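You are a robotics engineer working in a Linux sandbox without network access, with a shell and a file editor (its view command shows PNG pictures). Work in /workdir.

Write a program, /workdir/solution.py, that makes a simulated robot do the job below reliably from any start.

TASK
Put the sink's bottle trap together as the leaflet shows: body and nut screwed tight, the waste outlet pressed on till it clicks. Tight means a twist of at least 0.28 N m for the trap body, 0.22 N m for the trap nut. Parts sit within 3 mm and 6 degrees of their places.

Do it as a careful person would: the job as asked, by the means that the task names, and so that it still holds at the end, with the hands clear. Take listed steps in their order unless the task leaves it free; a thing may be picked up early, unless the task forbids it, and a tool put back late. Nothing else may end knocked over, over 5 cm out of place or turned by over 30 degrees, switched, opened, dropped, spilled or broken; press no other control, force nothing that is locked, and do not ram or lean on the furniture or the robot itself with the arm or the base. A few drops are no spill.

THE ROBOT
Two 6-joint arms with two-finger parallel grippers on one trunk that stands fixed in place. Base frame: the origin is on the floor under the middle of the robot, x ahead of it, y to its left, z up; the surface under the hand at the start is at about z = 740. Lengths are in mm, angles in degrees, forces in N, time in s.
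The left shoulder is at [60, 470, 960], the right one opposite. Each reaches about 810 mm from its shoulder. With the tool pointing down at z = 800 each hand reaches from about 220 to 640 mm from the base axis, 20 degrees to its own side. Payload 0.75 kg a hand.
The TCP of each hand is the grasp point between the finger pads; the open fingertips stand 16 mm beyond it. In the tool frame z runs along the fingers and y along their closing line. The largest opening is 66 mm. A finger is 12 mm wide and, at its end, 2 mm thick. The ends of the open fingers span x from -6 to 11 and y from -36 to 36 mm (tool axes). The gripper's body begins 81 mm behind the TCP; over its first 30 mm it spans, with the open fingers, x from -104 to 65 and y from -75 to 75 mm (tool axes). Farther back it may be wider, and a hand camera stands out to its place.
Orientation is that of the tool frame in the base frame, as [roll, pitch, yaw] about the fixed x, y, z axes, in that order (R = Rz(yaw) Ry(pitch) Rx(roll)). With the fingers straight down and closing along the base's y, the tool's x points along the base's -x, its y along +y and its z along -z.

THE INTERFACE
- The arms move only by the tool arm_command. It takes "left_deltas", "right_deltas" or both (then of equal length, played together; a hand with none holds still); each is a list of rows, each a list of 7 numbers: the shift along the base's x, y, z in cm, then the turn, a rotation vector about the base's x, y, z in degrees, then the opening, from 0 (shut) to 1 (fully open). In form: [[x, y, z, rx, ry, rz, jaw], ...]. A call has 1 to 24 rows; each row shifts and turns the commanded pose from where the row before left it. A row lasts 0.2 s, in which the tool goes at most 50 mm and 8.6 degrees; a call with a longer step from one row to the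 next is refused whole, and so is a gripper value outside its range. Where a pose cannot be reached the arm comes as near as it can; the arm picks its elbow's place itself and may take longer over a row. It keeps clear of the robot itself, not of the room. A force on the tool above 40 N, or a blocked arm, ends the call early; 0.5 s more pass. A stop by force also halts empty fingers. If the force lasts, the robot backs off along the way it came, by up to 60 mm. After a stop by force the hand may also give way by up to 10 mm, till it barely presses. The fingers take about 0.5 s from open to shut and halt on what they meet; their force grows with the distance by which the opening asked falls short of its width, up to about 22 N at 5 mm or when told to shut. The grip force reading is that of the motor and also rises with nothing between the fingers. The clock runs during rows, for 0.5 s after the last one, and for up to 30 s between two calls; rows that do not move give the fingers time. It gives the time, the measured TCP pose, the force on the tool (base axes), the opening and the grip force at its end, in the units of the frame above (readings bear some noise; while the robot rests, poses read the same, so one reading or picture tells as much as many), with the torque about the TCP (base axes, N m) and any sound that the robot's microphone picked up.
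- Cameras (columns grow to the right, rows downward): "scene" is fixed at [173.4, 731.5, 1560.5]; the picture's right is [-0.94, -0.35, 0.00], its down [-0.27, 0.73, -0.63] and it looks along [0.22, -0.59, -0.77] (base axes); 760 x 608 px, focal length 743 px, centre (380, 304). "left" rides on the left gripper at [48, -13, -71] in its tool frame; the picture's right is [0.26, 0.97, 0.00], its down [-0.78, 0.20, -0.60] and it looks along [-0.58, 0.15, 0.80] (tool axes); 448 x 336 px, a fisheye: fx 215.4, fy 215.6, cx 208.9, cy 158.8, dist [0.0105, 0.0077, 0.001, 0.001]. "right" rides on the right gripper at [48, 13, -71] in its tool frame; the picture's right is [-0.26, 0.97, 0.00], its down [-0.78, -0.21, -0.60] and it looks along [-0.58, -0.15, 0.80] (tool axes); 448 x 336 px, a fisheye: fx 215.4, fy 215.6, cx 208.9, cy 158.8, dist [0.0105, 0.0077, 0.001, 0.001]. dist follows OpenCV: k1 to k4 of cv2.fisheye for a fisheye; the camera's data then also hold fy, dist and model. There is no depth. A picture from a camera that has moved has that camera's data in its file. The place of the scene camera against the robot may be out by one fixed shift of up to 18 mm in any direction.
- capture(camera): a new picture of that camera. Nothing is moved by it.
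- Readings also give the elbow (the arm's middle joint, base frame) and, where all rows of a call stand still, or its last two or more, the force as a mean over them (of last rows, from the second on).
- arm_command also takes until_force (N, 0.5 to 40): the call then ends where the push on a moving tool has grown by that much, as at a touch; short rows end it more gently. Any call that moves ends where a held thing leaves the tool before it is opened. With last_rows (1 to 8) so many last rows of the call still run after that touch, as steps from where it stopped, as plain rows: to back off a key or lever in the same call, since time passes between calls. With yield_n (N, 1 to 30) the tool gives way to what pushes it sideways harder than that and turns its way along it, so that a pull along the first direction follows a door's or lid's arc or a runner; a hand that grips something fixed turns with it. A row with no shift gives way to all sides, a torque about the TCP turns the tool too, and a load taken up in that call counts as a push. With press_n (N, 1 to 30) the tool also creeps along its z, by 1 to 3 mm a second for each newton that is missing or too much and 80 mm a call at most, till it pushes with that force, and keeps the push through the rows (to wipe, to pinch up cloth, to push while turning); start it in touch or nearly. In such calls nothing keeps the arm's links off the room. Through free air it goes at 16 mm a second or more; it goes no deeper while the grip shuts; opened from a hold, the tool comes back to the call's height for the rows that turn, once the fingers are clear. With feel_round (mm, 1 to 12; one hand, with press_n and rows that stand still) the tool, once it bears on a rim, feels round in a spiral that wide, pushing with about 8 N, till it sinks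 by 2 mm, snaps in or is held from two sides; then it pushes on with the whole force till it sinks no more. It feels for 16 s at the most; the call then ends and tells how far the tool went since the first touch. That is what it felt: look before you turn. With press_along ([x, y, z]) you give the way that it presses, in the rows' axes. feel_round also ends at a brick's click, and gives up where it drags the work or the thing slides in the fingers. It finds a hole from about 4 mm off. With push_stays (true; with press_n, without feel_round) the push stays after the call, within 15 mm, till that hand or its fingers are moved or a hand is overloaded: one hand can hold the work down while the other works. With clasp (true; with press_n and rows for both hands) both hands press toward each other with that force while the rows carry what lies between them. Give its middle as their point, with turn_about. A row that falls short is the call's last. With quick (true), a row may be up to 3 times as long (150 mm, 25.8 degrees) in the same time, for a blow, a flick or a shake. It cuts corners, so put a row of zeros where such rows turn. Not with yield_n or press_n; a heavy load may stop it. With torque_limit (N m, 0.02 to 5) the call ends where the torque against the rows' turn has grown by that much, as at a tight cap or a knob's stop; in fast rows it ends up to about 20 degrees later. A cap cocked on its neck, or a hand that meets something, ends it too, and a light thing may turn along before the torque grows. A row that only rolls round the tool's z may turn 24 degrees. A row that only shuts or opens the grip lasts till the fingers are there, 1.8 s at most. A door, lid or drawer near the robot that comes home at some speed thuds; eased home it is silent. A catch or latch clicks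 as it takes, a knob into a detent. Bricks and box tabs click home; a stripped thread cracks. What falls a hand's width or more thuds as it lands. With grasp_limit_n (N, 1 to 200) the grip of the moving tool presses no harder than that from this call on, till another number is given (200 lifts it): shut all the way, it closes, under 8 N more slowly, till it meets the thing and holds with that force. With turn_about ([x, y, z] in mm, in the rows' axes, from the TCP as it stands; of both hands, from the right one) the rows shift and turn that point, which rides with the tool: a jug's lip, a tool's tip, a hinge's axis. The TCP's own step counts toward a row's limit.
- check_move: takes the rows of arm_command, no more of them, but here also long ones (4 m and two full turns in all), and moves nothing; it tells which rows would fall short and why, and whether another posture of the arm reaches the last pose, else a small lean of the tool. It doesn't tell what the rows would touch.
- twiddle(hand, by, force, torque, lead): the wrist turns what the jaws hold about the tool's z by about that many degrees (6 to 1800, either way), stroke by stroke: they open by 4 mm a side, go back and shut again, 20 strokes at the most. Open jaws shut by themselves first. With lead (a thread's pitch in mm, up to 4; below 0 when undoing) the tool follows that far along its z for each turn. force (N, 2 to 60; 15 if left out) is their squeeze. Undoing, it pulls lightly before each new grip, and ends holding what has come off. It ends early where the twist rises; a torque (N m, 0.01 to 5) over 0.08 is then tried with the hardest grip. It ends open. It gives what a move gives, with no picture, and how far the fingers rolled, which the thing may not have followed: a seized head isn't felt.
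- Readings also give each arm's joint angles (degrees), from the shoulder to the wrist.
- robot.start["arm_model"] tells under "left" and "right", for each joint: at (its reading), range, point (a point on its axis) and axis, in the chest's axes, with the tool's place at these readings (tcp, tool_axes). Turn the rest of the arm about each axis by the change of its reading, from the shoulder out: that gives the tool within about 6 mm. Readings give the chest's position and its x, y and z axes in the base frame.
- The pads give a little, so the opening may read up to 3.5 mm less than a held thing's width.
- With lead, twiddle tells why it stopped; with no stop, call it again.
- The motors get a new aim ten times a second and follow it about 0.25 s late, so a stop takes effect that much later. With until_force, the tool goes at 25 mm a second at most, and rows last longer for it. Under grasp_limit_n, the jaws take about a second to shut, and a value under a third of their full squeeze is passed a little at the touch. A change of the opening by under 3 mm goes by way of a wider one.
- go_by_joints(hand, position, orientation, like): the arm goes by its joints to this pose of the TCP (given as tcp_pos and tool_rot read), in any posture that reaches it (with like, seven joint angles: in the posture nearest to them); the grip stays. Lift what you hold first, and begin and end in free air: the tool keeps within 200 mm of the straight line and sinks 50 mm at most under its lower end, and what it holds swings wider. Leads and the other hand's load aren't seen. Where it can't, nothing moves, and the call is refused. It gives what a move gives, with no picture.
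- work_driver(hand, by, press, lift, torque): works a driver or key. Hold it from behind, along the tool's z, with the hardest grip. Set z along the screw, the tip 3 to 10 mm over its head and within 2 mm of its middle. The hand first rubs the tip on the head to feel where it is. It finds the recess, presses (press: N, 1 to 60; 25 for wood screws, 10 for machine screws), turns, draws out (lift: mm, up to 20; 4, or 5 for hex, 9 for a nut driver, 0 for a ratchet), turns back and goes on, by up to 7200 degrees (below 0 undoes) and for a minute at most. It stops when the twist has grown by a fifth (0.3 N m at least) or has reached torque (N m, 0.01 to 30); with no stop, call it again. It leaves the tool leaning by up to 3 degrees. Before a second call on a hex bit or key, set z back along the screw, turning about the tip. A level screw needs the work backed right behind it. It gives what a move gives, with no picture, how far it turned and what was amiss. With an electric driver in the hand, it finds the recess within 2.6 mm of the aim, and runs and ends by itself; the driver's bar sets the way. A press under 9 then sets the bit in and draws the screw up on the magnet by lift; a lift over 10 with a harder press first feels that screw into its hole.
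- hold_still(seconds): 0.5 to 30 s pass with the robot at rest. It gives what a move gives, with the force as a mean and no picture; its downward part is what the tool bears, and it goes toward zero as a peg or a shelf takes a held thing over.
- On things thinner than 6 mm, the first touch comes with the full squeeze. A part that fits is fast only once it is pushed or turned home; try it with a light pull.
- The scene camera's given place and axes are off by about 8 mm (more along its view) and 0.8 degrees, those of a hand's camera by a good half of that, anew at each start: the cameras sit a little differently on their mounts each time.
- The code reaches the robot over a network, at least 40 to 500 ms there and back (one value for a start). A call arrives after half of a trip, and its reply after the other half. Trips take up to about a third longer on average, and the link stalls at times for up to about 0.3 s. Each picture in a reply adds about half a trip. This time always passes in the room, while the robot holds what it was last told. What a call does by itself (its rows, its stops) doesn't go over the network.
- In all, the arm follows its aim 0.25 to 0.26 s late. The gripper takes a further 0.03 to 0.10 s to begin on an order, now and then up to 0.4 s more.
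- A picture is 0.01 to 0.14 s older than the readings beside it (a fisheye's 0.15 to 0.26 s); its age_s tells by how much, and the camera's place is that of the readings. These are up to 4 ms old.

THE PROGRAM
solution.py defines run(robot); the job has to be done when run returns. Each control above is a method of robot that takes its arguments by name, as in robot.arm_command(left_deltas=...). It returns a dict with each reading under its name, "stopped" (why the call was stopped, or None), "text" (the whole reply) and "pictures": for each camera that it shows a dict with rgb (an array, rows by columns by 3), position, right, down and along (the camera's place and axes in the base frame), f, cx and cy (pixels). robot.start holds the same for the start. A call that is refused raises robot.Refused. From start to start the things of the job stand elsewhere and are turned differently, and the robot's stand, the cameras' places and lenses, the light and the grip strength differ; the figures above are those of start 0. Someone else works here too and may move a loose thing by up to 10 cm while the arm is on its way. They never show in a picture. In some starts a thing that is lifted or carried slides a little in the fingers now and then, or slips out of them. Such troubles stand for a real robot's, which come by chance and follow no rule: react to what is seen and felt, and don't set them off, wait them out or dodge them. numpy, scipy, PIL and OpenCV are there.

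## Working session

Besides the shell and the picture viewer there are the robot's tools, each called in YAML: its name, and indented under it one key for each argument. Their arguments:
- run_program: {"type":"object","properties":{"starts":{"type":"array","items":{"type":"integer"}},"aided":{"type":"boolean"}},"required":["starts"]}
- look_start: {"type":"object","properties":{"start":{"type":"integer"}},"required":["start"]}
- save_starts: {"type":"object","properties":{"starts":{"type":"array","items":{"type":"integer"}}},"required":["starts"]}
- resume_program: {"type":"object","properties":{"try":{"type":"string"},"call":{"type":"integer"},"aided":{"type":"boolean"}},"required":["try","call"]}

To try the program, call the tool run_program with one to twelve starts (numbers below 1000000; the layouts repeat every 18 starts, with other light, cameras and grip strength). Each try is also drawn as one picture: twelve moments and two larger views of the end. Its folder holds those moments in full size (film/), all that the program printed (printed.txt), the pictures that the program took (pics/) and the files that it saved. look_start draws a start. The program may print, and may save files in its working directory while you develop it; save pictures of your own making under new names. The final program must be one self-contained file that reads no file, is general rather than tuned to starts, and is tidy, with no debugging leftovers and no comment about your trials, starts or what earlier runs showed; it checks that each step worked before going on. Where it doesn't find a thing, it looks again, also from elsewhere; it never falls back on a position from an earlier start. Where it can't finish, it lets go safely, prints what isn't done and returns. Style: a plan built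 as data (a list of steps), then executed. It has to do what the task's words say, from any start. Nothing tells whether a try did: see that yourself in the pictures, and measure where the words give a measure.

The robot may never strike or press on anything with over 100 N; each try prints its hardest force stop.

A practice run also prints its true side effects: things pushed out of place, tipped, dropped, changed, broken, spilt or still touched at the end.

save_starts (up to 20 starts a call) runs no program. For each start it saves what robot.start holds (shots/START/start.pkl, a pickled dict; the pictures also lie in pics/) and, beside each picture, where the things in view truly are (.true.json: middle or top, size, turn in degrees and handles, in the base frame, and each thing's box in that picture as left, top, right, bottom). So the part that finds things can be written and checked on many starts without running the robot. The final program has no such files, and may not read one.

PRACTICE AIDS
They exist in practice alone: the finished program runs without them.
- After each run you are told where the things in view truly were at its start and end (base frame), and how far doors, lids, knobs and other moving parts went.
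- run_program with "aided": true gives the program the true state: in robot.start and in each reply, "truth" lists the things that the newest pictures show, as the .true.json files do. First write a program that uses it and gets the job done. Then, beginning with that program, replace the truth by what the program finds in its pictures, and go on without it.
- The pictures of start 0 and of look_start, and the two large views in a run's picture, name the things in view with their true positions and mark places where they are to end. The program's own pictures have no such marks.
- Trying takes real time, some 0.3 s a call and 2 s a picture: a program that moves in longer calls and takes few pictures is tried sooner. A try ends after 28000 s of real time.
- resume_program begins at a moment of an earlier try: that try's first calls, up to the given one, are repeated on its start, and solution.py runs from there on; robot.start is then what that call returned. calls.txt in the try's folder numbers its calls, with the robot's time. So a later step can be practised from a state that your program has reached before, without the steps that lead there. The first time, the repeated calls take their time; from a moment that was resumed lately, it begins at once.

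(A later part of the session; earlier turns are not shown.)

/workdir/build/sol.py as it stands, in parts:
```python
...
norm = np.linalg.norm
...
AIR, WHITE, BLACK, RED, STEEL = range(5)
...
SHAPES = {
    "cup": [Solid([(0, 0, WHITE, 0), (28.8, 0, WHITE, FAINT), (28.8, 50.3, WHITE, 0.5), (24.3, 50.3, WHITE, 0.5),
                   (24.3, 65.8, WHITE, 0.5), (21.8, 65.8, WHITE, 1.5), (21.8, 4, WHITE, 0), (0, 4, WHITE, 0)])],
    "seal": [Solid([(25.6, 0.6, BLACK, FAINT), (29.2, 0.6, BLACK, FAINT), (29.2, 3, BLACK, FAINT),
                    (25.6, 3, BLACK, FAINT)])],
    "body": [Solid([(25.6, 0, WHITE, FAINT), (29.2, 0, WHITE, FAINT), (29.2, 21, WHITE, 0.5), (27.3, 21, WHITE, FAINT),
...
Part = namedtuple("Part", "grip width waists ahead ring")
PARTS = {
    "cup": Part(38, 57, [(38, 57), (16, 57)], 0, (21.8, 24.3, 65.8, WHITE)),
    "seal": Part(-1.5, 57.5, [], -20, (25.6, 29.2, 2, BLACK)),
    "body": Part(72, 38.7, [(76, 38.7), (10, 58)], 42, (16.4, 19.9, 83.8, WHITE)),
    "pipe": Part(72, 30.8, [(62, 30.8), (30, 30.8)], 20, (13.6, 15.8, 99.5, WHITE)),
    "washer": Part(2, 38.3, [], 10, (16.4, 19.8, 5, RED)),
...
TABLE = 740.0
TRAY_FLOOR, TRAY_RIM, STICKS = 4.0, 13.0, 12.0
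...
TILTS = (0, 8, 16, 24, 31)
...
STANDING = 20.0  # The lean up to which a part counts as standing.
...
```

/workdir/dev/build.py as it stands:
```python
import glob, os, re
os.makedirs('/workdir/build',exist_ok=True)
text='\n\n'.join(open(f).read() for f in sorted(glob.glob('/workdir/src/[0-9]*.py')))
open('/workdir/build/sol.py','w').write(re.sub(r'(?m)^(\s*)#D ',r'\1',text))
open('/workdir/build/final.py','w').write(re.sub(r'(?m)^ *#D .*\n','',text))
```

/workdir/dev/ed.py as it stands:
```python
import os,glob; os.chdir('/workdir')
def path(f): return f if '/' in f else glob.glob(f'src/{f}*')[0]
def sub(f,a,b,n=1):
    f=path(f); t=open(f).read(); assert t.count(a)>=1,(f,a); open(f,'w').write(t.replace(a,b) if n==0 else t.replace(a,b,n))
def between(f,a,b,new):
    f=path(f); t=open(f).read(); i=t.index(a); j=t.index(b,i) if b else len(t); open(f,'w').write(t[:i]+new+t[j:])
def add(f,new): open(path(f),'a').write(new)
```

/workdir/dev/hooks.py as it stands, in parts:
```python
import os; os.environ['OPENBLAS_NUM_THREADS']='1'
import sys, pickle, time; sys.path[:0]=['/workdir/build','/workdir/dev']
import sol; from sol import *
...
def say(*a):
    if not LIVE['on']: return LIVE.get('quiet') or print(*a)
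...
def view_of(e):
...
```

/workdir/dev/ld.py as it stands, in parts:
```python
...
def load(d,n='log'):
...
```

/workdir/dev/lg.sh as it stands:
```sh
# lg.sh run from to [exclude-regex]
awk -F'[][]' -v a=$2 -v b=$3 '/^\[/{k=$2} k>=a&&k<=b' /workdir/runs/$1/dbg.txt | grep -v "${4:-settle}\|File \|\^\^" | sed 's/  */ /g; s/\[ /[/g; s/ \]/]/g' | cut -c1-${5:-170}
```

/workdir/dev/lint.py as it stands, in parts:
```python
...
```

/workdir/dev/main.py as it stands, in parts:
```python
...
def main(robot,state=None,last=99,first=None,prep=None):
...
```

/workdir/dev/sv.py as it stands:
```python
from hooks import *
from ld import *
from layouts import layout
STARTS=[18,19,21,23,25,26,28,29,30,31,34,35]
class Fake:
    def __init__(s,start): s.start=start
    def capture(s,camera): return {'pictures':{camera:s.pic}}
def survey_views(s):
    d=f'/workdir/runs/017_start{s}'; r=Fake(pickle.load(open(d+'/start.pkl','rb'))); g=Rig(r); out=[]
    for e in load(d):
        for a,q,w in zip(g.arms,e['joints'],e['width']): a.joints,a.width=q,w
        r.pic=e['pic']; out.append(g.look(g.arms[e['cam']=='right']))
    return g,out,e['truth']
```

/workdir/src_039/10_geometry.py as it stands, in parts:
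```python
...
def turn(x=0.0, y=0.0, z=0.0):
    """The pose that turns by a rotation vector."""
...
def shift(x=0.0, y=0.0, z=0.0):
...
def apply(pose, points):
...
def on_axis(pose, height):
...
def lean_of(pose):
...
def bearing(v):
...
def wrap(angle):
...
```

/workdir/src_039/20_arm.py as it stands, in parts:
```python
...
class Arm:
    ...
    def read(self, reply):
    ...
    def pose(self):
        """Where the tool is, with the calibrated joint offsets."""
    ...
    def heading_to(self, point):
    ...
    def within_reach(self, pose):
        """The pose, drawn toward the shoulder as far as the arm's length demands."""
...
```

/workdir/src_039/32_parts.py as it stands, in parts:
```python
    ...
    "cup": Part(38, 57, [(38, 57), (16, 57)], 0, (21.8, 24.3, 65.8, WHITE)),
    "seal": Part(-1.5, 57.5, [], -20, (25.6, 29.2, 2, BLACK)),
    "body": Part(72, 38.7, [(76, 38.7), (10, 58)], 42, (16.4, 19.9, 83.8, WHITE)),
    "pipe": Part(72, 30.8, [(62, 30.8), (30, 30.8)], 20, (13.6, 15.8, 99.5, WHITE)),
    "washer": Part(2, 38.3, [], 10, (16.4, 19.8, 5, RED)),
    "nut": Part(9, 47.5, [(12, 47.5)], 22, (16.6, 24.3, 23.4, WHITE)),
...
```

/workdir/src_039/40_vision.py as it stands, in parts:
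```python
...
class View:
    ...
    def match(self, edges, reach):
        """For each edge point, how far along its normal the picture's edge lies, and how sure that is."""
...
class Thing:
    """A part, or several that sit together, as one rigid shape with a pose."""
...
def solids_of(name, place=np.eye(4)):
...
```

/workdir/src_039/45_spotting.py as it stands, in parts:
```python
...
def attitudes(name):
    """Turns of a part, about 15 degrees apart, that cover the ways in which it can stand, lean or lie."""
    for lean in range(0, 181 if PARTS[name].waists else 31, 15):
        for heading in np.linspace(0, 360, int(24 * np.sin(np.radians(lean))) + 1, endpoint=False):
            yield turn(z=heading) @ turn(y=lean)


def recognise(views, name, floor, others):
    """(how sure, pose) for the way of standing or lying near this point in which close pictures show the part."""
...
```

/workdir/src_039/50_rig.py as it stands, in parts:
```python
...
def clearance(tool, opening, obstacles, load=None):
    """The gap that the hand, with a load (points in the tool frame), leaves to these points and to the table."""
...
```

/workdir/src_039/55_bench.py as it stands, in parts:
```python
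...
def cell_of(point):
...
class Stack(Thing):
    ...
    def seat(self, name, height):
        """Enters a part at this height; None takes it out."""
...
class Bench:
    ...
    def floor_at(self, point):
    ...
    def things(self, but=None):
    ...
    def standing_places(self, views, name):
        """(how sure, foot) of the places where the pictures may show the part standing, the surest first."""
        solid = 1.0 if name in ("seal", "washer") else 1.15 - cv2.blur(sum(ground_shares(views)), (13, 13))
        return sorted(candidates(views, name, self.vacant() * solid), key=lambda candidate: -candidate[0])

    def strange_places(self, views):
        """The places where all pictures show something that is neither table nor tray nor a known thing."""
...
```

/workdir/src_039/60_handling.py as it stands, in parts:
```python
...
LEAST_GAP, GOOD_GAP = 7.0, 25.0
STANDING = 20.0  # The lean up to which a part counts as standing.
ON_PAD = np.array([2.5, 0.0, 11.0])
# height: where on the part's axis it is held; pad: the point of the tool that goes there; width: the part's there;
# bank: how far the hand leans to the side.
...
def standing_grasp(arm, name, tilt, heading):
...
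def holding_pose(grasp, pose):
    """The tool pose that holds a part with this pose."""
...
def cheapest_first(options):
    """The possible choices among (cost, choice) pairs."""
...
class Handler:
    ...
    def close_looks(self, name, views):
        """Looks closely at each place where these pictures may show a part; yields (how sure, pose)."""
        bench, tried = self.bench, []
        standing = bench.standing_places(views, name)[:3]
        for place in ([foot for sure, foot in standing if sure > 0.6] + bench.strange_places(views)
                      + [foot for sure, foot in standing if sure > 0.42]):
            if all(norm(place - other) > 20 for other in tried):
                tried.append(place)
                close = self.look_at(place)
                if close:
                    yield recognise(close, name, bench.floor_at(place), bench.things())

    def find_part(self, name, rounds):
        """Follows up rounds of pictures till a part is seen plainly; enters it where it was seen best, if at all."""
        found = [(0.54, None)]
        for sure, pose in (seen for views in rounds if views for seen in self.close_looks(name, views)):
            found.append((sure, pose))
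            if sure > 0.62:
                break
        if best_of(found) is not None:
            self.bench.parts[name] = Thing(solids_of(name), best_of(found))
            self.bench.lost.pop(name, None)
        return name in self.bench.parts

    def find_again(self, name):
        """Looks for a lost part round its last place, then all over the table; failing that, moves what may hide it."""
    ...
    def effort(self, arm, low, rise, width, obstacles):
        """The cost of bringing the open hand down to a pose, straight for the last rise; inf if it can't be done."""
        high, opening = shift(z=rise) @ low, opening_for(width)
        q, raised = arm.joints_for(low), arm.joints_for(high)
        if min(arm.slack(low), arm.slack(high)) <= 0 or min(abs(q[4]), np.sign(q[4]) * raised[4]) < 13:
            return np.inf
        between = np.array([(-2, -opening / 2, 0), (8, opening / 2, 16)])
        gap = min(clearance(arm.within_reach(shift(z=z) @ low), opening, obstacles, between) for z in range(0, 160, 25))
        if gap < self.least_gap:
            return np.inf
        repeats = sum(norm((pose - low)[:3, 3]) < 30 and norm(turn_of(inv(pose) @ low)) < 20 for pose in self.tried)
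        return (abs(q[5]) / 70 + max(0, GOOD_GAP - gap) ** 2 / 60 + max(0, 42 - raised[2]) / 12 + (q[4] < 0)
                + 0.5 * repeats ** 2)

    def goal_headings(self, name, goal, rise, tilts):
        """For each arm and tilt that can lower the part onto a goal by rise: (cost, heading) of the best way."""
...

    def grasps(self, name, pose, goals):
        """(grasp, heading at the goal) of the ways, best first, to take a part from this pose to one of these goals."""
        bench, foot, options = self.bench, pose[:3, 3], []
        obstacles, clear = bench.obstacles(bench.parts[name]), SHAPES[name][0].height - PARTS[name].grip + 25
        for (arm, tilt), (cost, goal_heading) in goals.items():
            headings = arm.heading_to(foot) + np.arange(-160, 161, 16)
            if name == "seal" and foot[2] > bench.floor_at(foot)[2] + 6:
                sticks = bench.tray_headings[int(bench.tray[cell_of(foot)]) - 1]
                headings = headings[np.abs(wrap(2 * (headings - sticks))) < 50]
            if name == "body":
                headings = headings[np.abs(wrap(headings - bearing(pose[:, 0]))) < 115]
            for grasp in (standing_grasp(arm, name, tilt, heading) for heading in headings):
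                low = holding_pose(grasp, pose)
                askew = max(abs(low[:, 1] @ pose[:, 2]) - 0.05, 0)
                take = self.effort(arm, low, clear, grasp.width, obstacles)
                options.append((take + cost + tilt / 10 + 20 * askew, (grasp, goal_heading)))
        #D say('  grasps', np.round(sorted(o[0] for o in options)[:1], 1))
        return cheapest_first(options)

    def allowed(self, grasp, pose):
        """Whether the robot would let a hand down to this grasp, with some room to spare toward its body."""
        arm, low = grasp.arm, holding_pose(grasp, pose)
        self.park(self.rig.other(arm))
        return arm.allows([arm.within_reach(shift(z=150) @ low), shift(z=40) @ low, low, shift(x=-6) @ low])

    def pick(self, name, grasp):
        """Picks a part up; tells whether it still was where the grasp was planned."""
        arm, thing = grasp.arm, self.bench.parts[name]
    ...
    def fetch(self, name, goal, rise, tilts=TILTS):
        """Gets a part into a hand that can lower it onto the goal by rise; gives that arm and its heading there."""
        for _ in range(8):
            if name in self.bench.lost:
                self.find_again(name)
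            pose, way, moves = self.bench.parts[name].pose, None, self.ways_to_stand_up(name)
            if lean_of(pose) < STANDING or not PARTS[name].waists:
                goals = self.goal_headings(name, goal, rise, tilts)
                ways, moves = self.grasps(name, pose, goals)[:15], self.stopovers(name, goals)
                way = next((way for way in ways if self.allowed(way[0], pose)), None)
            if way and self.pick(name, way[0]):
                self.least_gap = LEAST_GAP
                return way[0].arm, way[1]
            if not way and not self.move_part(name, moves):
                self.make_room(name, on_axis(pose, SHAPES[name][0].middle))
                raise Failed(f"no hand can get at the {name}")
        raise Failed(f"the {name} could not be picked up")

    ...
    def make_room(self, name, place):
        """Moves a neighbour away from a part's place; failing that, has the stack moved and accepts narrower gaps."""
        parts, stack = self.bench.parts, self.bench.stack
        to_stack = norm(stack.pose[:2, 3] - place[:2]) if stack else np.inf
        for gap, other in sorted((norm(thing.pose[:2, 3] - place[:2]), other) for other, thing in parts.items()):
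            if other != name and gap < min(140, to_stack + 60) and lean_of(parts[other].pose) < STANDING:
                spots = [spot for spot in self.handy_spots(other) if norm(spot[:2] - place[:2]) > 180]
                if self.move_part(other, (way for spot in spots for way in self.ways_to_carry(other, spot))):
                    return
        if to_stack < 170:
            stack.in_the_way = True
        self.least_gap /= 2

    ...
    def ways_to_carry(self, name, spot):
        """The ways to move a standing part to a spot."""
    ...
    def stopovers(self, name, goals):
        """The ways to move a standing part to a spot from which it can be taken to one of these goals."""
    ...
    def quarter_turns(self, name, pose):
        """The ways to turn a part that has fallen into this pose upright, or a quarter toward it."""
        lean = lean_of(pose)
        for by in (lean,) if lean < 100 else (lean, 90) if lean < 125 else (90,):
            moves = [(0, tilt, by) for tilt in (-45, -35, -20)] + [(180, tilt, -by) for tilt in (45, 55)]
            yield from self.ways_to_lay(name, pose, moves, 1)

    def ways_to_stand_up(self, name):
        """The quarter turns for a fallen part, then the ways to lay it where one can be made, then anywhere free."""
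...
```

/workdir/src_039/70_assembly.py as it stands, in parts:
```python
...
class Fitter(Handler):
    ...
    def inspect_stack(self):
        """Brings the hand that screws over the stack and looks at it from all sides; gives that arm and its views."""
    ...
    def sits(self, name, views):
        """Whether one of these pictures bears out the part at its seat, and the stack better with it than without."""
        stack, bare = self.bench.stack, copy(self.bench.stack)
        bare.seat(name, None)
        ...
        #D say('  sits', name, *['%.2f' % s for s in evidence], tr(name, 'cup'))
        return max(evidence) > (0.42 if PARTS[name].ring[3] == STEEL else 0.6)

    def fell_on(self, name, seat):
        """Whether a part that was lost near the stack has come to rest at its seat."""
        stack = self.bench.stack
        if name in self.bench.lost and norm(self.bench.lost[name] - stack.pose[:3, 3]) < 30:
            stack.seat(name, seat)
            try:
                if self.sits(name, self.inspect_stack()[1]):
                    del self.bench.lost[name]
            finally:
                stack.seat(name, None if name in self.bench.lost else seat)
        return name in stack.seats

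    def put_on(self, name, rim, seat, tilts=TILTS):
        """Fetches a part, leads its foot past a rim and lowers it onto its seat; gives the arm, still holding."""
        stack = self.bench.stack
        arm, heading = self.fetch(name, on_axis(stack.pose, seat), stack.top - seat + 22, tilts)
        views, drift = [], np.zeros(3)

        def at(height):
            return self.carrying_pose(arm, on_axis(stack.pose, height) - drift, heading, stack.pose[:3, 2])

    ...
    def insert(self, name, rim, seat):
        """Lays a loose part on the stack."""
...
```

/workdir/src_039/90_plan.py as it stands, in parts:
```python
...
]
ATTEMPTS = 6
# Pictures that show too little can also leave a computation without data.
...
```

```bash
cd /workdir && cat > /tmp/e.py <<'EOF'
import sys; sys.path.insert(0,'/workdir/dev')
from ed import *
sub('60','gap < min(140, to_stack + 60)','gap < min(140, to_stack + 30)')
sub('60','''self.ways_to_carry(other, spot))):
                    return
''','''self.ways_to_carry(other, spot))):
                    if other in self.bench.lost:
                        self.find_again(other)
                    return
''')
sub('60','found = [(0.54, None)]','found = [(0.54 if PARTS[name].waists else 0.6, None)]')
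between('60','    def grasps(self, name, pose, goals):','    def allowed(self','''    def grasps(self, name, pose, goals):
        """(grasp, heading at the goal) of the ways, best first, to take a part from this pose to one of these goals.

        Where a part is propped up, as by a tray's rim, the hand tilts with it and the fingertips may rest on the prop.
        """
        bench, foot, propped, options = self.bench, pose[:3, 3], lean_of(pose) > PROPPED, []
        obstacles, clear = bench.obstacles(bench.parts[name]), SHAPES[name][0].height - PARTS[name].grip + 25
        if propped:
            obstacles = obstacles[obstacles[:, 2] > foot[2] + 7]
        for (arm, tilt), (cost, goal_heading) in goals.items():
            headings = arm.heading_to(foot) + np.arange(-160, 161, 16)
            if name == "seal" and not propped and foot[2] > bench.floor_at(foot)[2] + 6:
                sticks = bench.tray_headings[int(bench.tray[cell_of(foot)]) - 1]
                headings = headings[np.abs(wrap(2 * (headings - sticks))) < 50]
            if name == "body":
                headings = headings[np.abs(wrap(headings - bearing(pose[:, 0]))) < 115]
            for heading in headings:
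                slope = propped * lean_of(pose) * np.cos(np.radians(heading - bearing(pose[:, 2])))
                grasp = standing_grasp(arm, name, tilt, heading)._replace(tilt=tilt - slope)
                low = holding_pose(grasp, pose)
                askew = max(abs(low[:, 1] @ pose[:, 2]) - 0.05, 0)
                take = self.effort(arm, low, clear, grasp.width, obstacles)
                options.append((take + cost + tilt / 10 + 20 * askew, (grasp, goal_heading)))
        #D options and min(o[0] for o in options) < np.inf and say('  grasps', np.round(sorted(o[0] for o in options)[:1], 1))
        return cheapest_first(options)

''')
sub('60','''STANDING = 20.0  # The lean up to which a part counts as standing.
''','''STANDING = 20.0  # The lean up to which a part counts as standing.
PROPPED = 8.0  # The lean from which it counts as propped up by something.
''')
sub('70','''"""Whether one of these pictures bears out the part at its seat, and the stack better with it than without."""''',
'''"""Whether these pictures bear out the part at its seat, and the stack better with it than without."""''')
sub('70','return max(evidence) > (0.42 if PARTS[name].ring[3] == STEEL else 0.6)','return np.median(evidence) > (0.42 if PARTS[name].ring[3] == STEEL else 0.56)')
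between('70','    def fell_on(self','    def put_on(','''    def fell_on(self, name, seat):
        """Whether a part that was lost near the stack has come to rest at its seat."""
        stack, lost = self.bench.stack, self.bench.lost
        if name in lost and norm(lost[name] - stack.pose[:3, 3]) < 30:
            before = stack.pose
            stack.seat(name, seat)
            try:
                if self.sits(name, self.inspect_stack()[1]):
                    del lost[name]
            except Failed:
                if not stack.astray:
                    raise
            finally:
                if name in lost:
                    stack.seat(name, None)
                    stack.pose, stack.astray = before, False
        return name in stack.seats

''')
sub('90','ATTEMPTS = 6','ATTEMPTS = 8')
EOF
python3 /tmp/e.py && python3 dev/build.py && python3 dev/lint.py | tail -1
cat > /tmp/t.py <<'EOF'
import sys; sys.path.insert(0,'/workdir/dev')
from hooks import *
for run,st in (('039_start609','c155'),('039_start610','c106'),('039_start606','c176')):
    job,s=pickle.load(open(f'/workdir/runs/{run}/state_{st}.pkl','rb'))
    for n,t in job.bench.parts.items(): t.solids=solids_of(n)
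    job.least_gap=7; p=job.bench.parts['seal'].pose; st=job.bench.stack
    print(run,p[:3,3],lean_of(p),bearing(p[:,2]))
    goals=job.goal_headings('seal',on_axis(st.pose,52),36,TILTS)
    for g,h in job.grasps('seal',p,goals)[:3]: print('  ',g.arm.side,g[1:],h)
EOF
python3 /tmp/t.py | cut -c1-150
```

```text
long [] lines 2069
039_start609 [404.3 146.2 752.8] 26.041899450229742 -80.64816220644259
  grasps [3.8]
   left (-1.5, array([ 2.5,  0. , 16. ]), 57.5, 5.073923753243388, -75.24235961582175, 0) -44.95005654054305
   left (-1.5, array([ 2.5,  0. , 16. ]), 57.5, -16.24549949783514, -59.242359615821755, 0) -24.950056540543052
   left (-1.5, array([ 2.5,  0. , 16. ]), 57.5, -8.24549949783514, -59.242359615821755, 0) -64.95005654054305
039_start610 [337.4 262.4 750.6] 20.060693313520044 -157.60508976862104
  grasps [6.7]
   left (-1.5, array([ 2.5,  0. , 16. ]), 57.5, -5.933252265707274, -84.80850946047383, 0) -23.686681820045486
   left (-1.5, array([ 2.5,  0. , 16. ]), 57.5, 2.0667477342927256, -84.80850946047383, 0) -23.686681820045486
   left (-1.5, array([ 2.5,  0. , 16. ]), 57.5, 7.578683480700136, -68.80850946047383, 0) -23.686681820045486
039_start606 [362.4 -86.9 744.3] 1.0733706850248657 -156.25503536655094
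  grasps [2.1]
   right (-1.5, array([ 2.5,  0. , 16. ]), 57.5, 0.0, -92.30437056339605, 0) 46.966225919814775
   right (-1.5, array([ 2.5,  0. , 16. ]), 57.5, 8.0, -92.30437056339605, 0) 46.966225919814775
   right (-1.5, array([ 2.5,  0. , 16. ]), 57.5, 0.0, -108.30437056339605, 0) 46.966225919814775
```

```bash
cd /workdir && cat > /tmp/e.py <<'EOF'
import sys; sys.path.insert(0,'/workdir/dev')
from ed import *
between('60','                slope = propped * lean_of(pose)','        #D options and min','''                along, across, _ = apply(turn(z=heading - bearing(pose[:, 2])), (propped * lean_of(pose), 0, 0))
                grasp = standing_grasp(arm, name, tilt, heading)._replace(tilt=tilt - along, bank=across)
                take = self.effort(arm, holding_pose(grasp, pose), clear, grasp.width, obstacles)
                options.append((take + cost + tilt / 10 + abs(across) / 5, (grasp, goal_heading)))
''')
EOF
python3 /tmp/e.py && python3 dev/build.py && python3 dev/lint.py | tail -1; python3 /tmp/t.py | cut -c1-170
cat > dev/sol_res.py <<'EOF'
import sys; sys.path.insert(0,'/workdir/dev')
from main import *
ST={609:('039_start609','c83',3),610:('039_start610','c83',3),604:('039_start604','c108',3),605:('039_start605','c109',4)}
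def run(robot):
    a,b,last=ST[int(os.getcwd().split('start')[-1])]
    if '605' in a: sol.ATTEMPTS=1
    main(robot,state=(a,b),last=last)
EOF
cp dev/sol_res.py solution.py
```

```text
long [] lines 2067
039_start609 [404.3 146.2 752.8] 26.041899450229742 -80.64816220644259
  grasps [4.2]
   left (-1.5, array([ 2.5,  0. , 16. ]), 57.5, 5.073923753243388, -75.24235961582175, 2.453384890969773) -44.95005654054305
   left (-1.5, array([ 2.5,  0. , 16. ]), 57.5, -8.24549949783514, -59.242359615821755, 9.504540024448955) -64.95005654054305
   left (-1.5, array([ 2.5,  0. , 16. ]), 57.5, -0.2454994978351408, -59.242359615821755, 9.504540024448955) -64.95005654054305
039_start610 [337.4 262.4 750.6] 20.060693313520044 -157.60508976862104
  grasps [4.6]
   left (-1.5, array([ 2.5,  0. , 16. ]), 57.5, -0.4213165192998634, -68.80850946047383, 20.05626856146658) -23.686681820045486
   left (-1.5, array([ 2.5,  0. , 16. ]), 57.5, 2.0667477342927256, -84.80850946047383, 19.16319216024792) -23.686681820045486
   left (-1.5, array([ 2.5,  0. , 16. ]), 57.5, 7.578683480700136, -68.80850946047383, 20.05626856146658) -23.686681820045486
039_start606 [362.4 -86.9 744.3] 1.0733706850248657 -156.25503536655094
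  grasps [2.1]
   right (-1.5, array([ 2.5,  0. , 16. ]), 57.5, 0.0, -92.30437056339605, 0.0) 46.966225919814775
   right (-1.5, array([ 2.5,  0. , 16. ]), 57.5, 8.0, -92.30437056339605, 0.0) 46.966225919814775
   right (-1.5, array([ 2.5,  0. , 16. ]), 57.5, 0.0, -108.30437056339605, 0.0) 46.966225919814775
```

resume_program:
  try: "039_start610"
  call: 83
  aided: true

```text
start 610: the program ran to its end; ended at 244 s after 61 calls; force stops 0; side effects: none; picture: runs/040_start610/film.png
truly, at the start (base frame, mm): trap cup middle [327.0, 172.0, 773.0], turned -84.0 degrees; black trap seal middle [402.0, 371.0, 754.0], turned -94.0 degrees; inlet pipe middle [540.0, 77.0, 790.0], turned -17.0 degrees; red washer middle [337.0, 61.0, 744.0], turned -107.0 degrees; waste sieve middle [425.0, -60.0, 762.0], turned 112.0 degrees; trap body middle [455.0, 120.0, 782.0], turned -74.0 degrees; trap nut middle [462.0, -231.0, 752.0], turned -74.0 degrees; waste outlet middle [555.0, 151.0, 761.0], turned -100.0 degrees; blue tray middle [453.0, -78.0, 746.0], turned -91.0 degrees; blue tray middle [464.0, 332.0, 746.0], turned -94.0 degrees
truly, at the end (base frame, mm): trap cup middle [349.0, 194.0, 773.0], turned -79.0 degrees; black trap seal middle [349.0, 194.0, 794.0], turned 108.0 degrees; inlet pipe middle [540.0, 77.0, 790.0], turned -17.0 degrees; red washer middle [337.0, 61.0, 744.0], turned -107.0 degrees; waste sieve middle [425.0, -60.0, 762.0], turned 112.0 degrees; trap body middle [455.0, 120.0, 782.0], turned -74.0 degrees; trap nut middle [462.0, -231.0, 752.0], turned -74.0 degrees; waste outlet middle [555.0, 151.0, 761.0], turned -100.0 degrees; blue tray middle [464.0, 332.0, 746.0], turned -94.0 degrees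; blue tray middle [453.0, -78.0, 746.0], turned -91.0 degrees
```

resume_program:
  try: "039_start609"
  call: 83
  aided: true

```text
start 609: the program ran to its end; ended at 336 s after 111 calls; force stops 0; side effects: none; picture: runs/041_start609/film.png
truly, at the start (base frame, mm): trap cup middle [459.0, 2.0, 773.0], turned -41.0 degrees; black trap seal middle [307.0, 259.0, 754.0], turned -80.0 degrees; inlet pipe middle [357.0, -214.0, 794.0], turned 81.0 degrees; red washer middle [211.0, 15.0, 744.0], turned 88.0 degrees; waste sieve middle [392.0, -335.0, 758.0], turned -102.0 degrees; trap body middle [413.0, 267.0, 786.0], turned 38.0 degrees; trap nut middle [337.0, 41.0, 752.0], turned -98.0 degrees; waste outlet middle [527.0, -222.0, 761.0], turned 13.0 degrees; blue tray middle [358.0, -175.0, 746.0], turned -90.0 degrees; blue tray middle [377.0, 236.0, 746.0], turned -80.0 degrees; bottle trap leaflet middle [670.0, 129.0, 873.0], turned -88.0 degrees
truly, at the end (base frame, mm): trap cup middle [447.0, 81.0, 773.0], turned -37.0 degrees; black trap seal middle [447.0, 81.0, 794.0], turned -71.0 degrees; inlet pipe middle [357.0, -214.0, 794.0], turned 81.0 degrees; red washer middle [211.0, 15.0, 744.0], turned 88.0 degrees; waste sieve middle [392.0, -335.0, 758.0], turned -102.0 degrees; trap body middle [383.0, 217.0, 786.0], turned 34.0 degrees; trap nut middle [337.0, 41.0, 752.0], turned -98.0 degrees; waste outlet middle [527.0, -222.0, 761.0], turned 13.0 degrees; blue tray middle [376.0, 236.0, 746.0], turned -80.0 degrees; blue tray middle [358.0, -175.0, 746.0], turned -90.0 degrees
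```

resume_program:
  try: "039_start604"
  call: 108
  aided: true

```text
start 604: the program ran to its end; ended at 651 s after 263 calls; force stops 0; side effects: none; picture: runs/042_start604/film.png
truly, at the start (base frame, mm): trap cup middle [523.0, 5.0, 773.0], turned 81.0 degrees; black trap seal middle [337.0, 316.0, 754.0], turned -88.0 degrees; inlet pipe middle [302.0, 27.0, 790.0], turned 137.0 degrees; red washer middle [516.0, 146.0, 744.0], turned -91.0 degrees; waste sieve middle [389.0, 28.0, 758.0], turned -137.0 degrees; trap body middle [443.0, 346.0, 786.0], turned 2.0 degrees; trap nut middle [357.0, 109.0, 752.0], turned -123.0 degrees; waste outlet middle [570.0, -106.0, 761.0], turned 43.0 degrees; blue tray middle [347.0, -145.0, 746.0], turned -96.0 degrees; blue tray middle [403.0, 283.0, 746.0], turned -88.0 degrees; bottle trap leaflet middle [717.0, 203.0, 873.0], turned -88.0 degrees
truly, at the end (base frame, mm): trap cup middle [367.0, -178.0, 777.0], turned 59.0 degrees; black trap seal middle [339.0, -173.0, 785.0], turned 81.0 degrees; inlet pipe middle [302.0, 27.0, 790.0], turned 137.0 degrees; red washer middle [516.0, 146.0, 744.0], turned -91.0 degrees; waste sieve middle [389.0, 28.0, 758.0], turned -137.0 degrees; trap body middle [443.0, 346.0, 786.0], turned 2.0 degrees; trap nut middle [357.0, 109.0, 752.0], turned -123.0 degrees; waste outlet middle [570.0, -106.0, 761.0], turned 43.0 degrees; blue tray middle [403.0, 283.0, 746.0], turned -88.0 degrees; blue tray middle [348.0, -144.0, 746.0], turned -96.0 degrees
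gave up at 2
```

```bash
cd /workdir; X='travel\|settle\|  stack\|REPLY\|strange\|press\|grasps\|recognise seal \[([1-4]'; sh dev/lg.sh 040_start610 83 300 "$X" 150 | head -20; echo; sh dev/lg.sh 041_start609 83 300 "$X" 150 | head -20; echo; sh dev/lg.sh 042_start604 108 400 "$X" 150 | head -30
```

```text
[88] === 2 lay the seal on the cup t=163 cpu=1
[106] recognise seal [(81, 20.0), (72, 20.0), (38, 30.0)] seal [337. 262.] z736 yaw64 t160
[107] grasp seal left tilt 0 heading -69 bank 19 seal [337. 262.] z736 yaw64 t160
[109] sight seal moved [-0.5 -0.2 1.8] err [-0.2 0.3 16.3] tilt [9.4 -17.6] q 0.85 233
[111] sight seal moved [0. -0.2 -0.2] err [-0.2 0.1 16.1] tilt [8.9 -17.6] q 0.81 241
[121] shut seal 57.8 miss [-0.2 -1.6 1.3] F [-8.8 6.3 22.7]
[124] load change [1.6 -0.6 -0.2] [-0.5 -0.3 -0.5] q 0.90 221 w 57.8
[126] load change [0.4 0.3 -0.] [0. 0. -0.1] q 0.91 222 w 57.8
[128] load change [-0. 0.2 0.] [0. -0. -0.1] q 0.91 217 w 57.8
[128] hover [2.7 -2.2 73.3]
[129] entered [0. 0.9 60.3] rim 66 F [-3.1 2.1 0.7]
[133] seated [2.2 -1.8 52.4] F [-0.2 0.8 5.9] seal [349. 194.] z792 yaw108 t179 | cup [350. 194.] z740 yaw-80 t0
[138] sits seal 1.04 seal [349. 194.] z792 yaw108 t180 | cup [349. 194.] z740 yaw-79 t0
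[144] === END t=244 cpu=7

[88] === 2 lay the seal on the cup t=169 cpu=1
[161] recognise seal [(75, 30.0), (74, 30.0), (50, 20.0), (38, 10.0), (33, 30.0)] seal [406. 143.] z737 yaw-62 t27
[162] grasp seal left tilt -8 heading -59 bank 9 seal [406. 143.] z737 yaw-62 t27
[164] sight seal moved [-0.2 0.2 0.1] err [-2.1 3.4 16.3] tilt [25.9 4.7] q 0.96 212
[166] sight seal moved [0. 0. 0.2] err [-2.1 3.5 16.5] tilt [26. 4.7] q 0.96 234
[168] shut seal 57.9 miss [0.3 1. -2.] F [-0.2 0.1 1.2]
[171] load change [0.3 -1.2 -0.7] [-0.4 -0.2 -0.5] q 0.95 213 w 57.9
[173] load change [0. 0.1 -0.] [0. -0. -0.] q 0.95 213 w 57.9
[176] load change [0. -0.1 -0.] [-0. 0. 0.1] q 0.96 212 w 57.9
[181] hover [1.5 -1. 70.1]
[182] entered [-0.9 1. 60.9] rim 66 F [-3.8 3.3 0.3]
[184] seated [1. -0.2 54.] F [-4.5 4.1 4.9] seal [446. 82.] z794 yaw-71 t0 | cup [447. 82.] z740 yaw-37 t0
[189] sits seal 1.17 seal [447. 81.] z792 yaw-71 t0 | cup [447. 81.] z740 yaw-37 t0
[194] === END t=336 cpu=14

[113] === 2 lay the seal on the cup t=207 cpu=1
[119] sits seal 0.54 0.13 0.22 seal [339. -173.] z754 yaw81 t84 | cup [367. -178.] z744 yaw59 t0
[225] recognise seal [(57, 30.0), (52, 30.0), (46, 30.0), (45, 40.0), (41, 50.0)] seal [339. -173.] z754 yaw81 t84
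[225] TROUBLE the seal can't be seen
[231] TROUBLE there is no room on the table to work in
[241] sits seal 0.53 0.09 0.26 seal [339. -173.] z754 yaw81 t84 | cup [367. -178.] z744 yaw59 t0
[345] recognise seal [(60, 30.0), (48, 30.0), (42, 40.0), (36, 50.0), (28, 30.0)] seal [339. -173.] z754 yaw81 t84
[345] TROUBLE no hand can get at the seal
[351] TROUBLE no hand can get at the seal
[355] TROUBLE no hand can get at the seal
[359] TROUBLE no hand can get at the seal
[363] TROUBLE no hand can get at the seal
[367] TROUBLE no hand can get at the seal
[371] GAVE UP
```

```bash
cd /workdir && cat > /tmp/e.py <<'EOF'
import sys; sys.path.insert(0,'/workdir/dev')
from ed import *
sub('45','181 if PARTS[name].waists else 31','181 if PARTS[name].waists else 91')
EOF
python3 /tmp/e.py && python3 dev/build.py && cat > /tmp/t2.py <<'EOF'
import sys,re,glob; sys.path.insert(0,'/workdir/dev')
from hooks import *
LIVE['quiet']=True
def log(run):
    f=open(f'/workdir/runs/{run}/log.pkl','rb'); out={}
    while True:
        try: e=pickle.load(f); out[e['call']]=e
        except EOFError: return out
        if e['call']>700: return out
todo=[('039_start604','c108',119,'seal',(344,-176),230),('039_start600','c83',94,'seal',(333,2),195),('039_start603','c82',94,'seal',(348,75),190),('038_start609','2',46,'seal',(434,95),170),('039_start603','c585',590,'washer',(402,143),670)]
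for run,st,after,name,at,end in todo[int(sys.argv[1])::2]:
    job,s=pickle.load(open(f'/workdir/runs/{run}/state_{st}.pkl','rb')); b=job.bench; b.parts.pop(name,None); b.stack.seat('cup',0.0)
    for n,t in b.parts.items(): t.solids=solids_of(n)
    L=log(run); ks=[k for k in sorted(L) if k>after][:3]
    t=time.time(); sure,p=recognise([view_of(L[k]) for k in ks],name,b.floor_at(np.r_[at,0]),b.things())
    print(run,ks,'%.2f'%sure,p[:3,3],'lean %.0f'%lean_of(p),L[ks[-1]]['truth'][name]['centre'],'%.1fs'%(time.time()-t))
    pickle.dump(p,open(f'/tmp/p_{run}_{name}.pkl','wb'))
    out=[]
    for l in open(f'/workdir/runs/{run}/dbg.txt'):
        m=re.match(r'\[(\d+)\]\s+recognise '+name+r' \[\((\d+)',l)
        if m and after<int(m[1])<end:
            ks=[k for k in sorted(L) if int(m[1])-8<k<=int(m[1])]; e=L[ks[-1]]
            place=apply(e['tool'],(-70,0,120)); place=place if place[2]<770 else apply(e['tool'],(-70,0,170 if place[2]<820 else 270))
            sure,p=recognise([view_of(L[k]) for k in ks],name,b.floor_at(place),b.things()); out.append((int(m[2]),int(100*sure),int(lean_of(p)),len(ks)))
    print('   false',out)
EOF
(python3 /tmp/t2.py 0 > /tmp/o0 2>&1 & python3 /tmp/t2.py 1 > /tmp/o1 2>&1; wait); cat /tmp/o0 /tmp/o1 | cut -c1-220 | head -30
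```

```text
039_start604 [123, 126, 129] 0.75 [ 339.3 -174.8  786. ] lean 97 [339.0, -173.0, 785.0] 5.7s
   false [(31, 42, 74, 3), (14, 33, 80, 3), (26, 49, 55, 3), (38, 47, 63, 3), (30, 48, 71, 3), (54, 33, 70, 3)]
039_start603 [98, 101, 104] 0.86 [338.6  78.5 770.6] lean 77 [340.0, 76.0, 769.0] 5.3s
   false [(29, 39, 48, 3), (30, 39, 69, 3), (35, 36, 46, 3), (32, 50, 59, 3), (33, 48, 57, 3)]
039_start603 [593, 596, 599] 0.03 [442.4 142.8 739.7] lean 1 [-556.0, 546.0, 4.0] 4.4s
   false [(0, 0, 21, 3), (0, 0, 90, 3), (0, 0, 6, 3)]
039_start600 [99, 102, 105] 0.86 [327.2   5.3 782.7] lean 83 [321.0, 8.0, 782.0] 6.0s
   false [(49, 49, 2, 3), (46, 49, 16, 3), (32, 52, 57, 3), (35, 43, 75, 3), (25, 36, 83, 3)]
038_start609 [50, 53, 56] 0.51 [449.3 116.4 744.9] lean 12 [448.0, 126.0, 765.0] 5.4s
   false [(35, 35, 21, 3), (32, 35, 49, 3), (27, 32, 81, 3), (36, 38, 48, 3), (52, 72, 56, 3), (28, 37, 91, 3), (35, 46, 59, 3), (31, 50, 60, 3)]
```

```bash
cd /workdir && cat > /tmp/t3.py <<'EOF'
import sys; sys.path.insert(0,'/workdir/dev')
from hooks import *
LIVE['quiet']=True
for run,st in (('039_start604','c108'),('039_start600','c83'),('039_start603','c82'),('038_start609','2')):
    job,s=pickle.load(open(f'/workdir/runs/{run}/state_{st}.pkl','rb')); b=job.bench; b.stack.seat('cup',0.0)
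    for n,t in b.parts.items(): t.solids=solids_of(n)
    for a in job.rig.arms: a.load=None
    p0=pickle.load(open(f'/tmp/p_{run}_seal.pkl','rb'))
    if '609' in run: p0=shift(449,128,765)@turn(z=86)@turn(y=57)
    for p in (p0,p0@shift(z=3.6)@turn(x=180)):
        b.parts['seal']=Thing(solids_of('seal'),p); st=b.stack
        print(run,p[:3,3],'lean %.0f bearing %.0f to cup %.0f'%(lean_of(p),bearing(p[:,2]),bearing(st.pose[:3,3]-p[:3,3])))
        if lean_of(p)>105: continue
        for job.least_gap in (7,3.5):
            t=time.time(); goals=job.goal_headings('seal',on_axis(st.pose,52),36,TILTS)
            print('   gap',job.least_gap,'direct',[(g.arm.side,np.round(g[4:])) for g,h in job.grasps('seal',p,goals)[:1]],'stop',[(g.arm.side,np.round(g[4:]),h[:3,3]) for g,h in islice(job.stopovers('seal',goals),1)],'%.0fs'%(time.time()-t))
EOF
python3 /tmp/t3.py | cut -c1-190
```

```text
039_start604 [ 339.3 -174.8  786. ] lean 97 bearing -9 to cup -11
   gap 7 direct [] stop [] 7s
   gap 3.5 direct [] stop [] 7s
039_start604 [ 342.8 -175.4  785.5] lean 83 bearing 171 to cup -11
   gap 7 direct [] stop [] 10s
   gap 3.5 direct [] stop [] 10s
039_start600 [327.2   5.3 782.7] lean 83 bearing 136 to cup -47
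   gap 7 direct [] stop [] 11s
   gap 3.5 direct [] stop [] 12s
039_start600 [324.6   7.8 783.2] lean 97 bearing -44 to cup -47
   gap 7 direct [] stop [] 9s
   gap 3.5 direct [] stop [] 9s
039_start603 [338.6  78.5 770.6] lean 77 bearing 154 to cup -25
   gap 7 direct [] stop [] 10s
   gap 3.5 direct [] stop [] 10s
039_start603 [335.5  80.1 771.4] lean 103 bearing -26 to cup -25
   gap 7 direct [] stop [] 8s
   gap 3.5 direct [] stop [] 8s
038_start609 [449. 128. 765.] lean 57 bearing 86 to cup -94
   gap 7 direct [('left', array([-26.,  87.,   1.]))] stop [('left', array([-31.,  71., -15.]), array([290., -50., 740.]))] 1s
   gap 3.5 direct [('left', array([-26.,  87.,   1.]))] stop [('left', array([-31.,  71., -15.]), array([290., -50., 740.]))] 1s
038_start609 [449.2 131.  767. ] lean 123 bearing -94 to cup -94
```

```bash
cd /workdir && grep -n "waists\|\"seal\", \"washer\"" src/*.py | cut -c1-170; cat > /tmp/e.py <<'EOF'
import sys; sys.path.insert(0,'/workdir/dev')
from ed import *
sub('32','Part(-1.5, 57.5, [],','Part(-1.5, 57.5, [(2, 57.5)],')
sub('32','Part(2, 38.3, [],','Part(2, 38.3, [(4, 38.3)],')
add('32','RINGS = ("seal", "washer")  # Flat, and the same either way up.\n')
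sub('45','181 if PARTS[name].waists else 91','91 if name in RINGS else 181')
sub('55','name in ("seal", "washer")','name in RINGS')
sub('60','found = [(0.54 if PARTS[name].waists else 0.6, None)]','least = 0.65 if name in RINGS else 0.54\n        found = [(least, None)]')
sub('60','if sure > 0.62:','if sure > max(least, 0.62):')
sub('60','if lean_of(pose) < STANDING or not PARTS[name].waists:','if lean_of(pose) < (RING_TOPPLES + 10 if name in RINGS else STANDING):')
sub('60','''PROPPED = 8.0  # The lean from which it counts as propped up by something.
''','''PROPPED = 8.0  # The lean from which it counts as propped up by something.
RING_TOPPLES = 32.0  # The lean at which a ring that stood on edge is let go, to fall flat.
''')
sub('60','''        lean = lean_of(pose)
        for by in''','''        lean = lean_of(pose) - RING_TOPPLES * (name in RINGS)
        for by in''')
sub('60','obstacles[:, 2] > foot[2] + 7]','obstacles[:, 2] > min(foot[2] + 7, TABLE + TRAY_RIM + 1)]')
between('60','        between = np.array([(-2, -opening','        if gap < self.least_gap','''        gap = min(clearance(low, width, obstacles),
                  *(clearance(arm.within_reach(shift(z=z) @ low), opening, obstacles) for z in range(0, 160, 25)))
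''')
between('60','        standing = bench.standing_places(views, name)[:3]','            if all(norm(place - other)','''        standing, last = bench.standing_places(views, name)[:3], [bench.lost[name]] if name in bench.lost else []
        for place in ([foot for sure, foot in standing if sure > 0.6] + bench.strange_places(views) + last
                      + [foot for sure, foot in standing if sure > 0.42]):
''')
EOF
python3 /tmp/e.py && python3 dev/build.py && python3 dev/lint.py | tail -1
python3 - <<'EOF'
t=open('/tmp/t3.py').read()
i=t.index("            t=time.time()")
t=t[:i]+"""            t=time.time(); print('   gap',job.least_gap,[(g.arm.side,np.round(g[4:]),h[:3,3],round(lean_of(h))) for g,h in islice(job.ways_to_stand_up('seal'),2)],'%.0fs'%(time.time()-t))
"""
open('/tmp/t3.py','w').write(t)
EOF
python3 /tmp/t3.py | cut -c1-190
```

```text
src/32_parts.py:1:# grip: height of the fingertips on the part; width: its width there; waists: such pairs for a part that has fallen;
src/32_parts.py:4:Part = namedtuple("Part", "grip width waists ahead ring")
src/45_spotting.py:109:    for lean in range(0, 181 if PARTS[name].waists else 91, 15):
src/55_bench.py:125:        solid = 1.0 if name in ("seal", "washer") else 1.15 - cv2.blur(sum(ground_shares(views)), (13, 13))
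src/60_handling.py:151:        found = [(0.54 if PARTS[name].waists else 0.6, None)]
src/60_handling.py:288:            if lean_of(pose) < STANDING or not PARTS[name].waists:
src/60_handling.py:356:        for (angle, tilt, change), (height, width), axis, bank in product(moves, PARTS[name].waists, axes, banks):
long [] lines 2070
039_start604 [ 339.3 -174.8  786. ] lean 97 bearing -9 to cup -11
   gap 7 [] 1s
   gap 3.5 [('right', array([-30., 171.,   0.]), array([ 291.6, -369.3,  769.3]), 97), ('right', array([-30., 171.,   0.]), array([ 291.1, -368.6,  769.3]), 97)] 3s
039_start604 [ 342.8 -175.4  785.5] lean 83 bearing 171 to cup -11
   gap 7 [] 1s
   gap 3.5 [('right', array([-20., 171.,   0.]), array([ 289.6, -369.1,  755. ]), 32), ('right', array([ 45., 351.,   0.]), array([ 290.9, -369.6,  755. ]), 32)] 2s
039_start600 [327.2   5.3 782.7] lean 83 bearing 136 to cup -47
   gap 7 [('left', array([ 55., 316.,   0.]), array([390.8, 249.5, 759. ]), 32)] 1s
   gap 3.5 [('left', array([ 55., 316.,   0.]), array([390.8, 249.5, 759. ]), 32), ('right', array([-20., 136.,   0.]), array([ 320., -331.,  755.]), 32)] 1s
039_start600 [324.6   7.8 783.2] lean 97 bearing -44 to cup -47
   gap 7 [] 1s
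   gap 3.5 [('right', array([-20., -44.,   0.]), array([ 319.5, -330.8,  755. ]), 32), ('left', array([  0., -44.,   0.]), array([388.5, 251. , 773.3]), 97)] 2s
039_start603 [338.6  78.5 770.6] lean 77 bearing 154 to cup -25
   gap 7 [('left', array([ 55., 334.,   0.]), array([440.7, 139.4, 754.8]), 32), ('left', array([-20., 154.,   0.]), array([439.3, 140.6, 754.8]), 32)] 1s
   gap 3.5 [('left', array([ 55., 334.,   0.]), array([440.7, 139.4, 754.8]), 32), ('left', array([-20., 154.,   0.]), array([439.3, 140.6, 754.8]), 32)] 1s
039_start603 [335.5  80.1 771.4] lean 103 bearing -26 to cup -25
   gap 7 [('left', array([ 15., -26.,   0.]), array([438.7, 141.2, 768.8]), 103), ('left', array([ 15., -26.,   0.]), array([439.4, 141.7, 768.8]), 103)] 2s
   gap 3.5 [('left', array([ 15., -26.,   0.]), array([438.7, 141.2, 768.8]), 103), ('left', array([ 15., -26.,   0.]), array([439.4, 141.7, 768.8]), 103)] 2s
038_start609 [449. 128. 765.] lean 57 bearing 86 to cup -94
   gap 7 [('left', array([-20.,  86.,   0.]), array([289.1, 420.2, 755. ]), 32), ('left', array([ 45., 266.,   0.]), array([290.3, 419.1, 755. ]), 32)] 1s
   gap 3.5 [('left', array([-20.,  86.,   0.]), array([289.1, 420.2, 755. ]), 32), ('left', array([ 45., 266.,   0.]), array([290.3, 419.1, 755. ]), 32)] 1s
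038_start609 [449.2 131.  767. ] lean 123 bearing -94 to cup -94
```

```bash
cd /workdir; (timeout 500 python3 dev/mock.py 0 18 > /tmp/m0 2>&1 & timeout 500 python3 dev/mock.py 18 36 > /tmp/m1 2>&1; wait); tail -n 20 /tmp/m0 /tmp/m1 | cut -c1-120
```

```text
==> /tmp/m0 <==
  File "/workdir/build/sol.py", line 1955, in tighten
    if self.rig.cracked:
       ^^^^^^^^^^^^^^^^
16 L16 CRASH rry_out(J,step): ok='FAIL '+step.title; break
           ~~~~~~~~~~~~~^^^^^^^^
  File "/workdir/build/sol.py", line 2090, in carry_out
    step.action(fitter, **step.details)
    ~~~~~~~~~~~^^^^^^^^^^^^^^^^^^^^^^^^
  File "/workdir/build/sol.py", line 1955, in tighten
    if self.rig.cracked:
       ^^^^^^^^^^^^^^^^
17 L17 CRASH rry_out(J,step): ok='FAIL '+step.title; break
           ~~~~~~~~~~~~~^^^^^^^^
  File "/workdir/build/sol.py", line 2090, in carry_out
    step.action(fitter, **step.details)
    ~~~~~~~~~~~^^^^^^^^^^^^^^^^^^^^^^^^
  File "/workdir/build/sol.py", line 1955, in tighten
    if self.rig.cracked:
       ^^^^^^^^^^^^^^^^
0 of 18

==> /tmp/m1 <==
  File "/workdir/build/sol.py", line 1955, in tighten
    if self.rig.cracked:
       ^^^^^^^^^^^^^^^^
34 L16 CRASH rry_out(J,step): ok='FAIL '+step.title; break
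           ~~~~~~~~~~~~~^^^^^^^^
  File "/workdir/build/sol.py", line 2090, in carry_out
    step.action(fitter, **step.details)
    ~~~~~~~~~~~^^^^^^^^^^^^^^^^^^^^^^^^
  File "/workdir/build/sol.py", line 1955, in tighten
    if self.rig.cracked:
       ^^^^^^^^^^^^^^^^
35 L17 CRASH rry_out(J,step): ok='FAIL '+step.title; break
           ~~~~~~~~~~~~~^^^^^^^^
  File "/workdir/build/sol.py", line 2090, in carry_out
    step.action(fitter, **step.details)
    ~~~~~~~~~~~^^^^^^^^^^^^^^^^^^^^^^^^
  File "/workdir/build/sol.py", line 1955, in tighten
    if self.rig.cracked:
       ^^^^^^^^^^^^^^^^
0 of 18
```

resume_program:
  try: "039_start604"
  call: 108
  aided: true

```text
start 604: the program ran to its end; ended at 430 s after 148 calls; force stops 0; side effects: none; picture: runs/043_start604/film.png
truly, at the start (base frame, mm): trap cup middle [523.0, 5.0, 773.0], turned 81.0 degrees; black trap seal middle [337.0, 316.0, 754.0], turned -88.0 degrees; inlet pipe middle [302.0, 27.0, 790.0], turned 137.0 degrees; red washer middle [516.0, 146.0, 744.0], turned -91.0 degrees; waste sieve middle [389.0, 28.0, 758.0], turned -137.0 degrees; trap body middle [443.0, 346.0, 786.0], turned 2.0 degrees; trap nut middle [357.0, 109.0, 752.0], turned -123.0 degrees; waste outlet middle [570.0, -106.0, 761.0], turned 43.0 degrees; blue tray middle [347.0, -145.0, 746.0], turned -96.0 degrees; blue tray middle [403.0, 283.0, 746.0], turned -88.0 degrees; bottle trap leaflet middle [717.0, 203.0, 873.0], turned -88.0 degrees
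truly, at the end (base frame, mm): trap cup middle [416.0, -121.0, 777.0], turned -60.0 degrees; black trap seal middle [415.0, -121.0, 798.0], turned 64.0 degrees; inlet pipe middle [302.0, 27.0, 790.0], turned 137.0 degrees; red washer middle [516.0, 146.0, 744.0], turned -91.0 degrees; waste sieve middle [389.0, 28.0, 758.0], turned -137.0 degrees; trap body middle [443.0, 346.0, 786.0], turned 2.0 degrees; trap nut middle [357.0, 109.0, 752.0], turned -123.0 degrees; waste outlet middle [570.0, -106.0, 761.0], turned 43.0 degrees; blue tray middle [403.0, 283.0, 746.0], turned -88.0 degrees; blue tray middle [347.0, -143.0, 746.0], turned -96.0 degrees
```

```bash
cd /workdir && grep -n "clicked" dev/mock.py | cut -c1-200; sed -i '0,/^from hooks import \*/s//from hooks import *\nRig.cracked=False/' dev/mock.py; grep -n "^class\|^from\|^Rig" dev/mock.py; X='travel\|settle\|  stack\|REPLY\|strange\|press\|grasps\|recognise seal \[([1-4]'; sh dev/lg.sh 043_start604 108 400 "$X" 150 | head -30
```

```text
17:Arm.press=lambda a,f:setattr(a.rig,'clicked',True); Arm.ease=lambda a:None; Arm.restate_aim=lambda a:None; Arm.allows=lambda a,p:True
2:from sv import *
4:from multiprocessing import Pool
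19:class Mock(Fitter):
[113] === 2 lay the seal on the cup t=207 cpu=0
[119] sits seal 0.50 0.11 0.20 seal [339. -173.] z754 yaw81 t84 | cup [367. -178.] z744 yaw59 t0
[167] recognise seal [(76, 100.0), (76, 80.0), (75, 100.0), (74, 80.0), (56, 80.0)] seal [339. -173.] z754 yaw81 t84
[167] TROUBLE no hand can get at the seal
[172] site [420. -120. 744.] cost 6.1 9.4 reach [691.2 502.]
[190] gripped cup 56.8 miss [-0.8 0.4 0.]
[201] move seal to [299.5 -320.8 754.3] lean 97 to 32 at 2
[201] grasp seal right tilt -20 heading -9 bank 20 seal [365. -178.] z744 yaw80 t0
[203] sight seal moved [-2.2 -17.4 2.] err [-28.2 -14.1 44.3] tilt [13.9 95.9] q 0.28 136
[221] recognise seal [(96, 0.0), (34, 100.0)] seal [365. -178.] z744 yaw80 t0
[222] grasp seal right tilt 0 heading 59 bank 0 seal [365. -178.] z744 yaw80 t0
[224] sight seal moved [0.7 0.2 0.2] err [2.3 -1.6 1.6] tilt [0.1 -0.4] q 0.97 242
[227] sight seal moved [0.2 0.1 0.3] err [2.5 -1.5 1.8] tilt [0.2 -0.6] q 0.93 247
[229] shut seal 57.6 miss [0.1 0. 0.8] F [-1. -0. 4.2]
[232] load change [-1.3 0.4 -0.1] [-0.1 0. -1.6] q 0.95 220 w 57.6
[234] load change [-0.4 0.1 -0.] [0. -0. -0.1] q 0.96 223 w 57.6
[239] load change [0. 0. 0.] [0. 0. -0.1] q 0.96 221 w 57.6
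[240] hover [1.3 1.6 71.7]
[241] entered [0.4 0.1 62.2] rim 66 F [-1.5 -2.4 2.8]
[245] seated [1.5 1.3 53.8] F [-2.3 -3.9 5.5] seal [416. -121.] z795 yaw64 t4 | cup [416. -121.] z744 yaw-60 t0
[250] sits seal 1.06 seal [415. -121.] z796 yaw64 t0 | cup [416. -121.] z744 yaw-60 t0
[256] === END t=430 cpu=34
```

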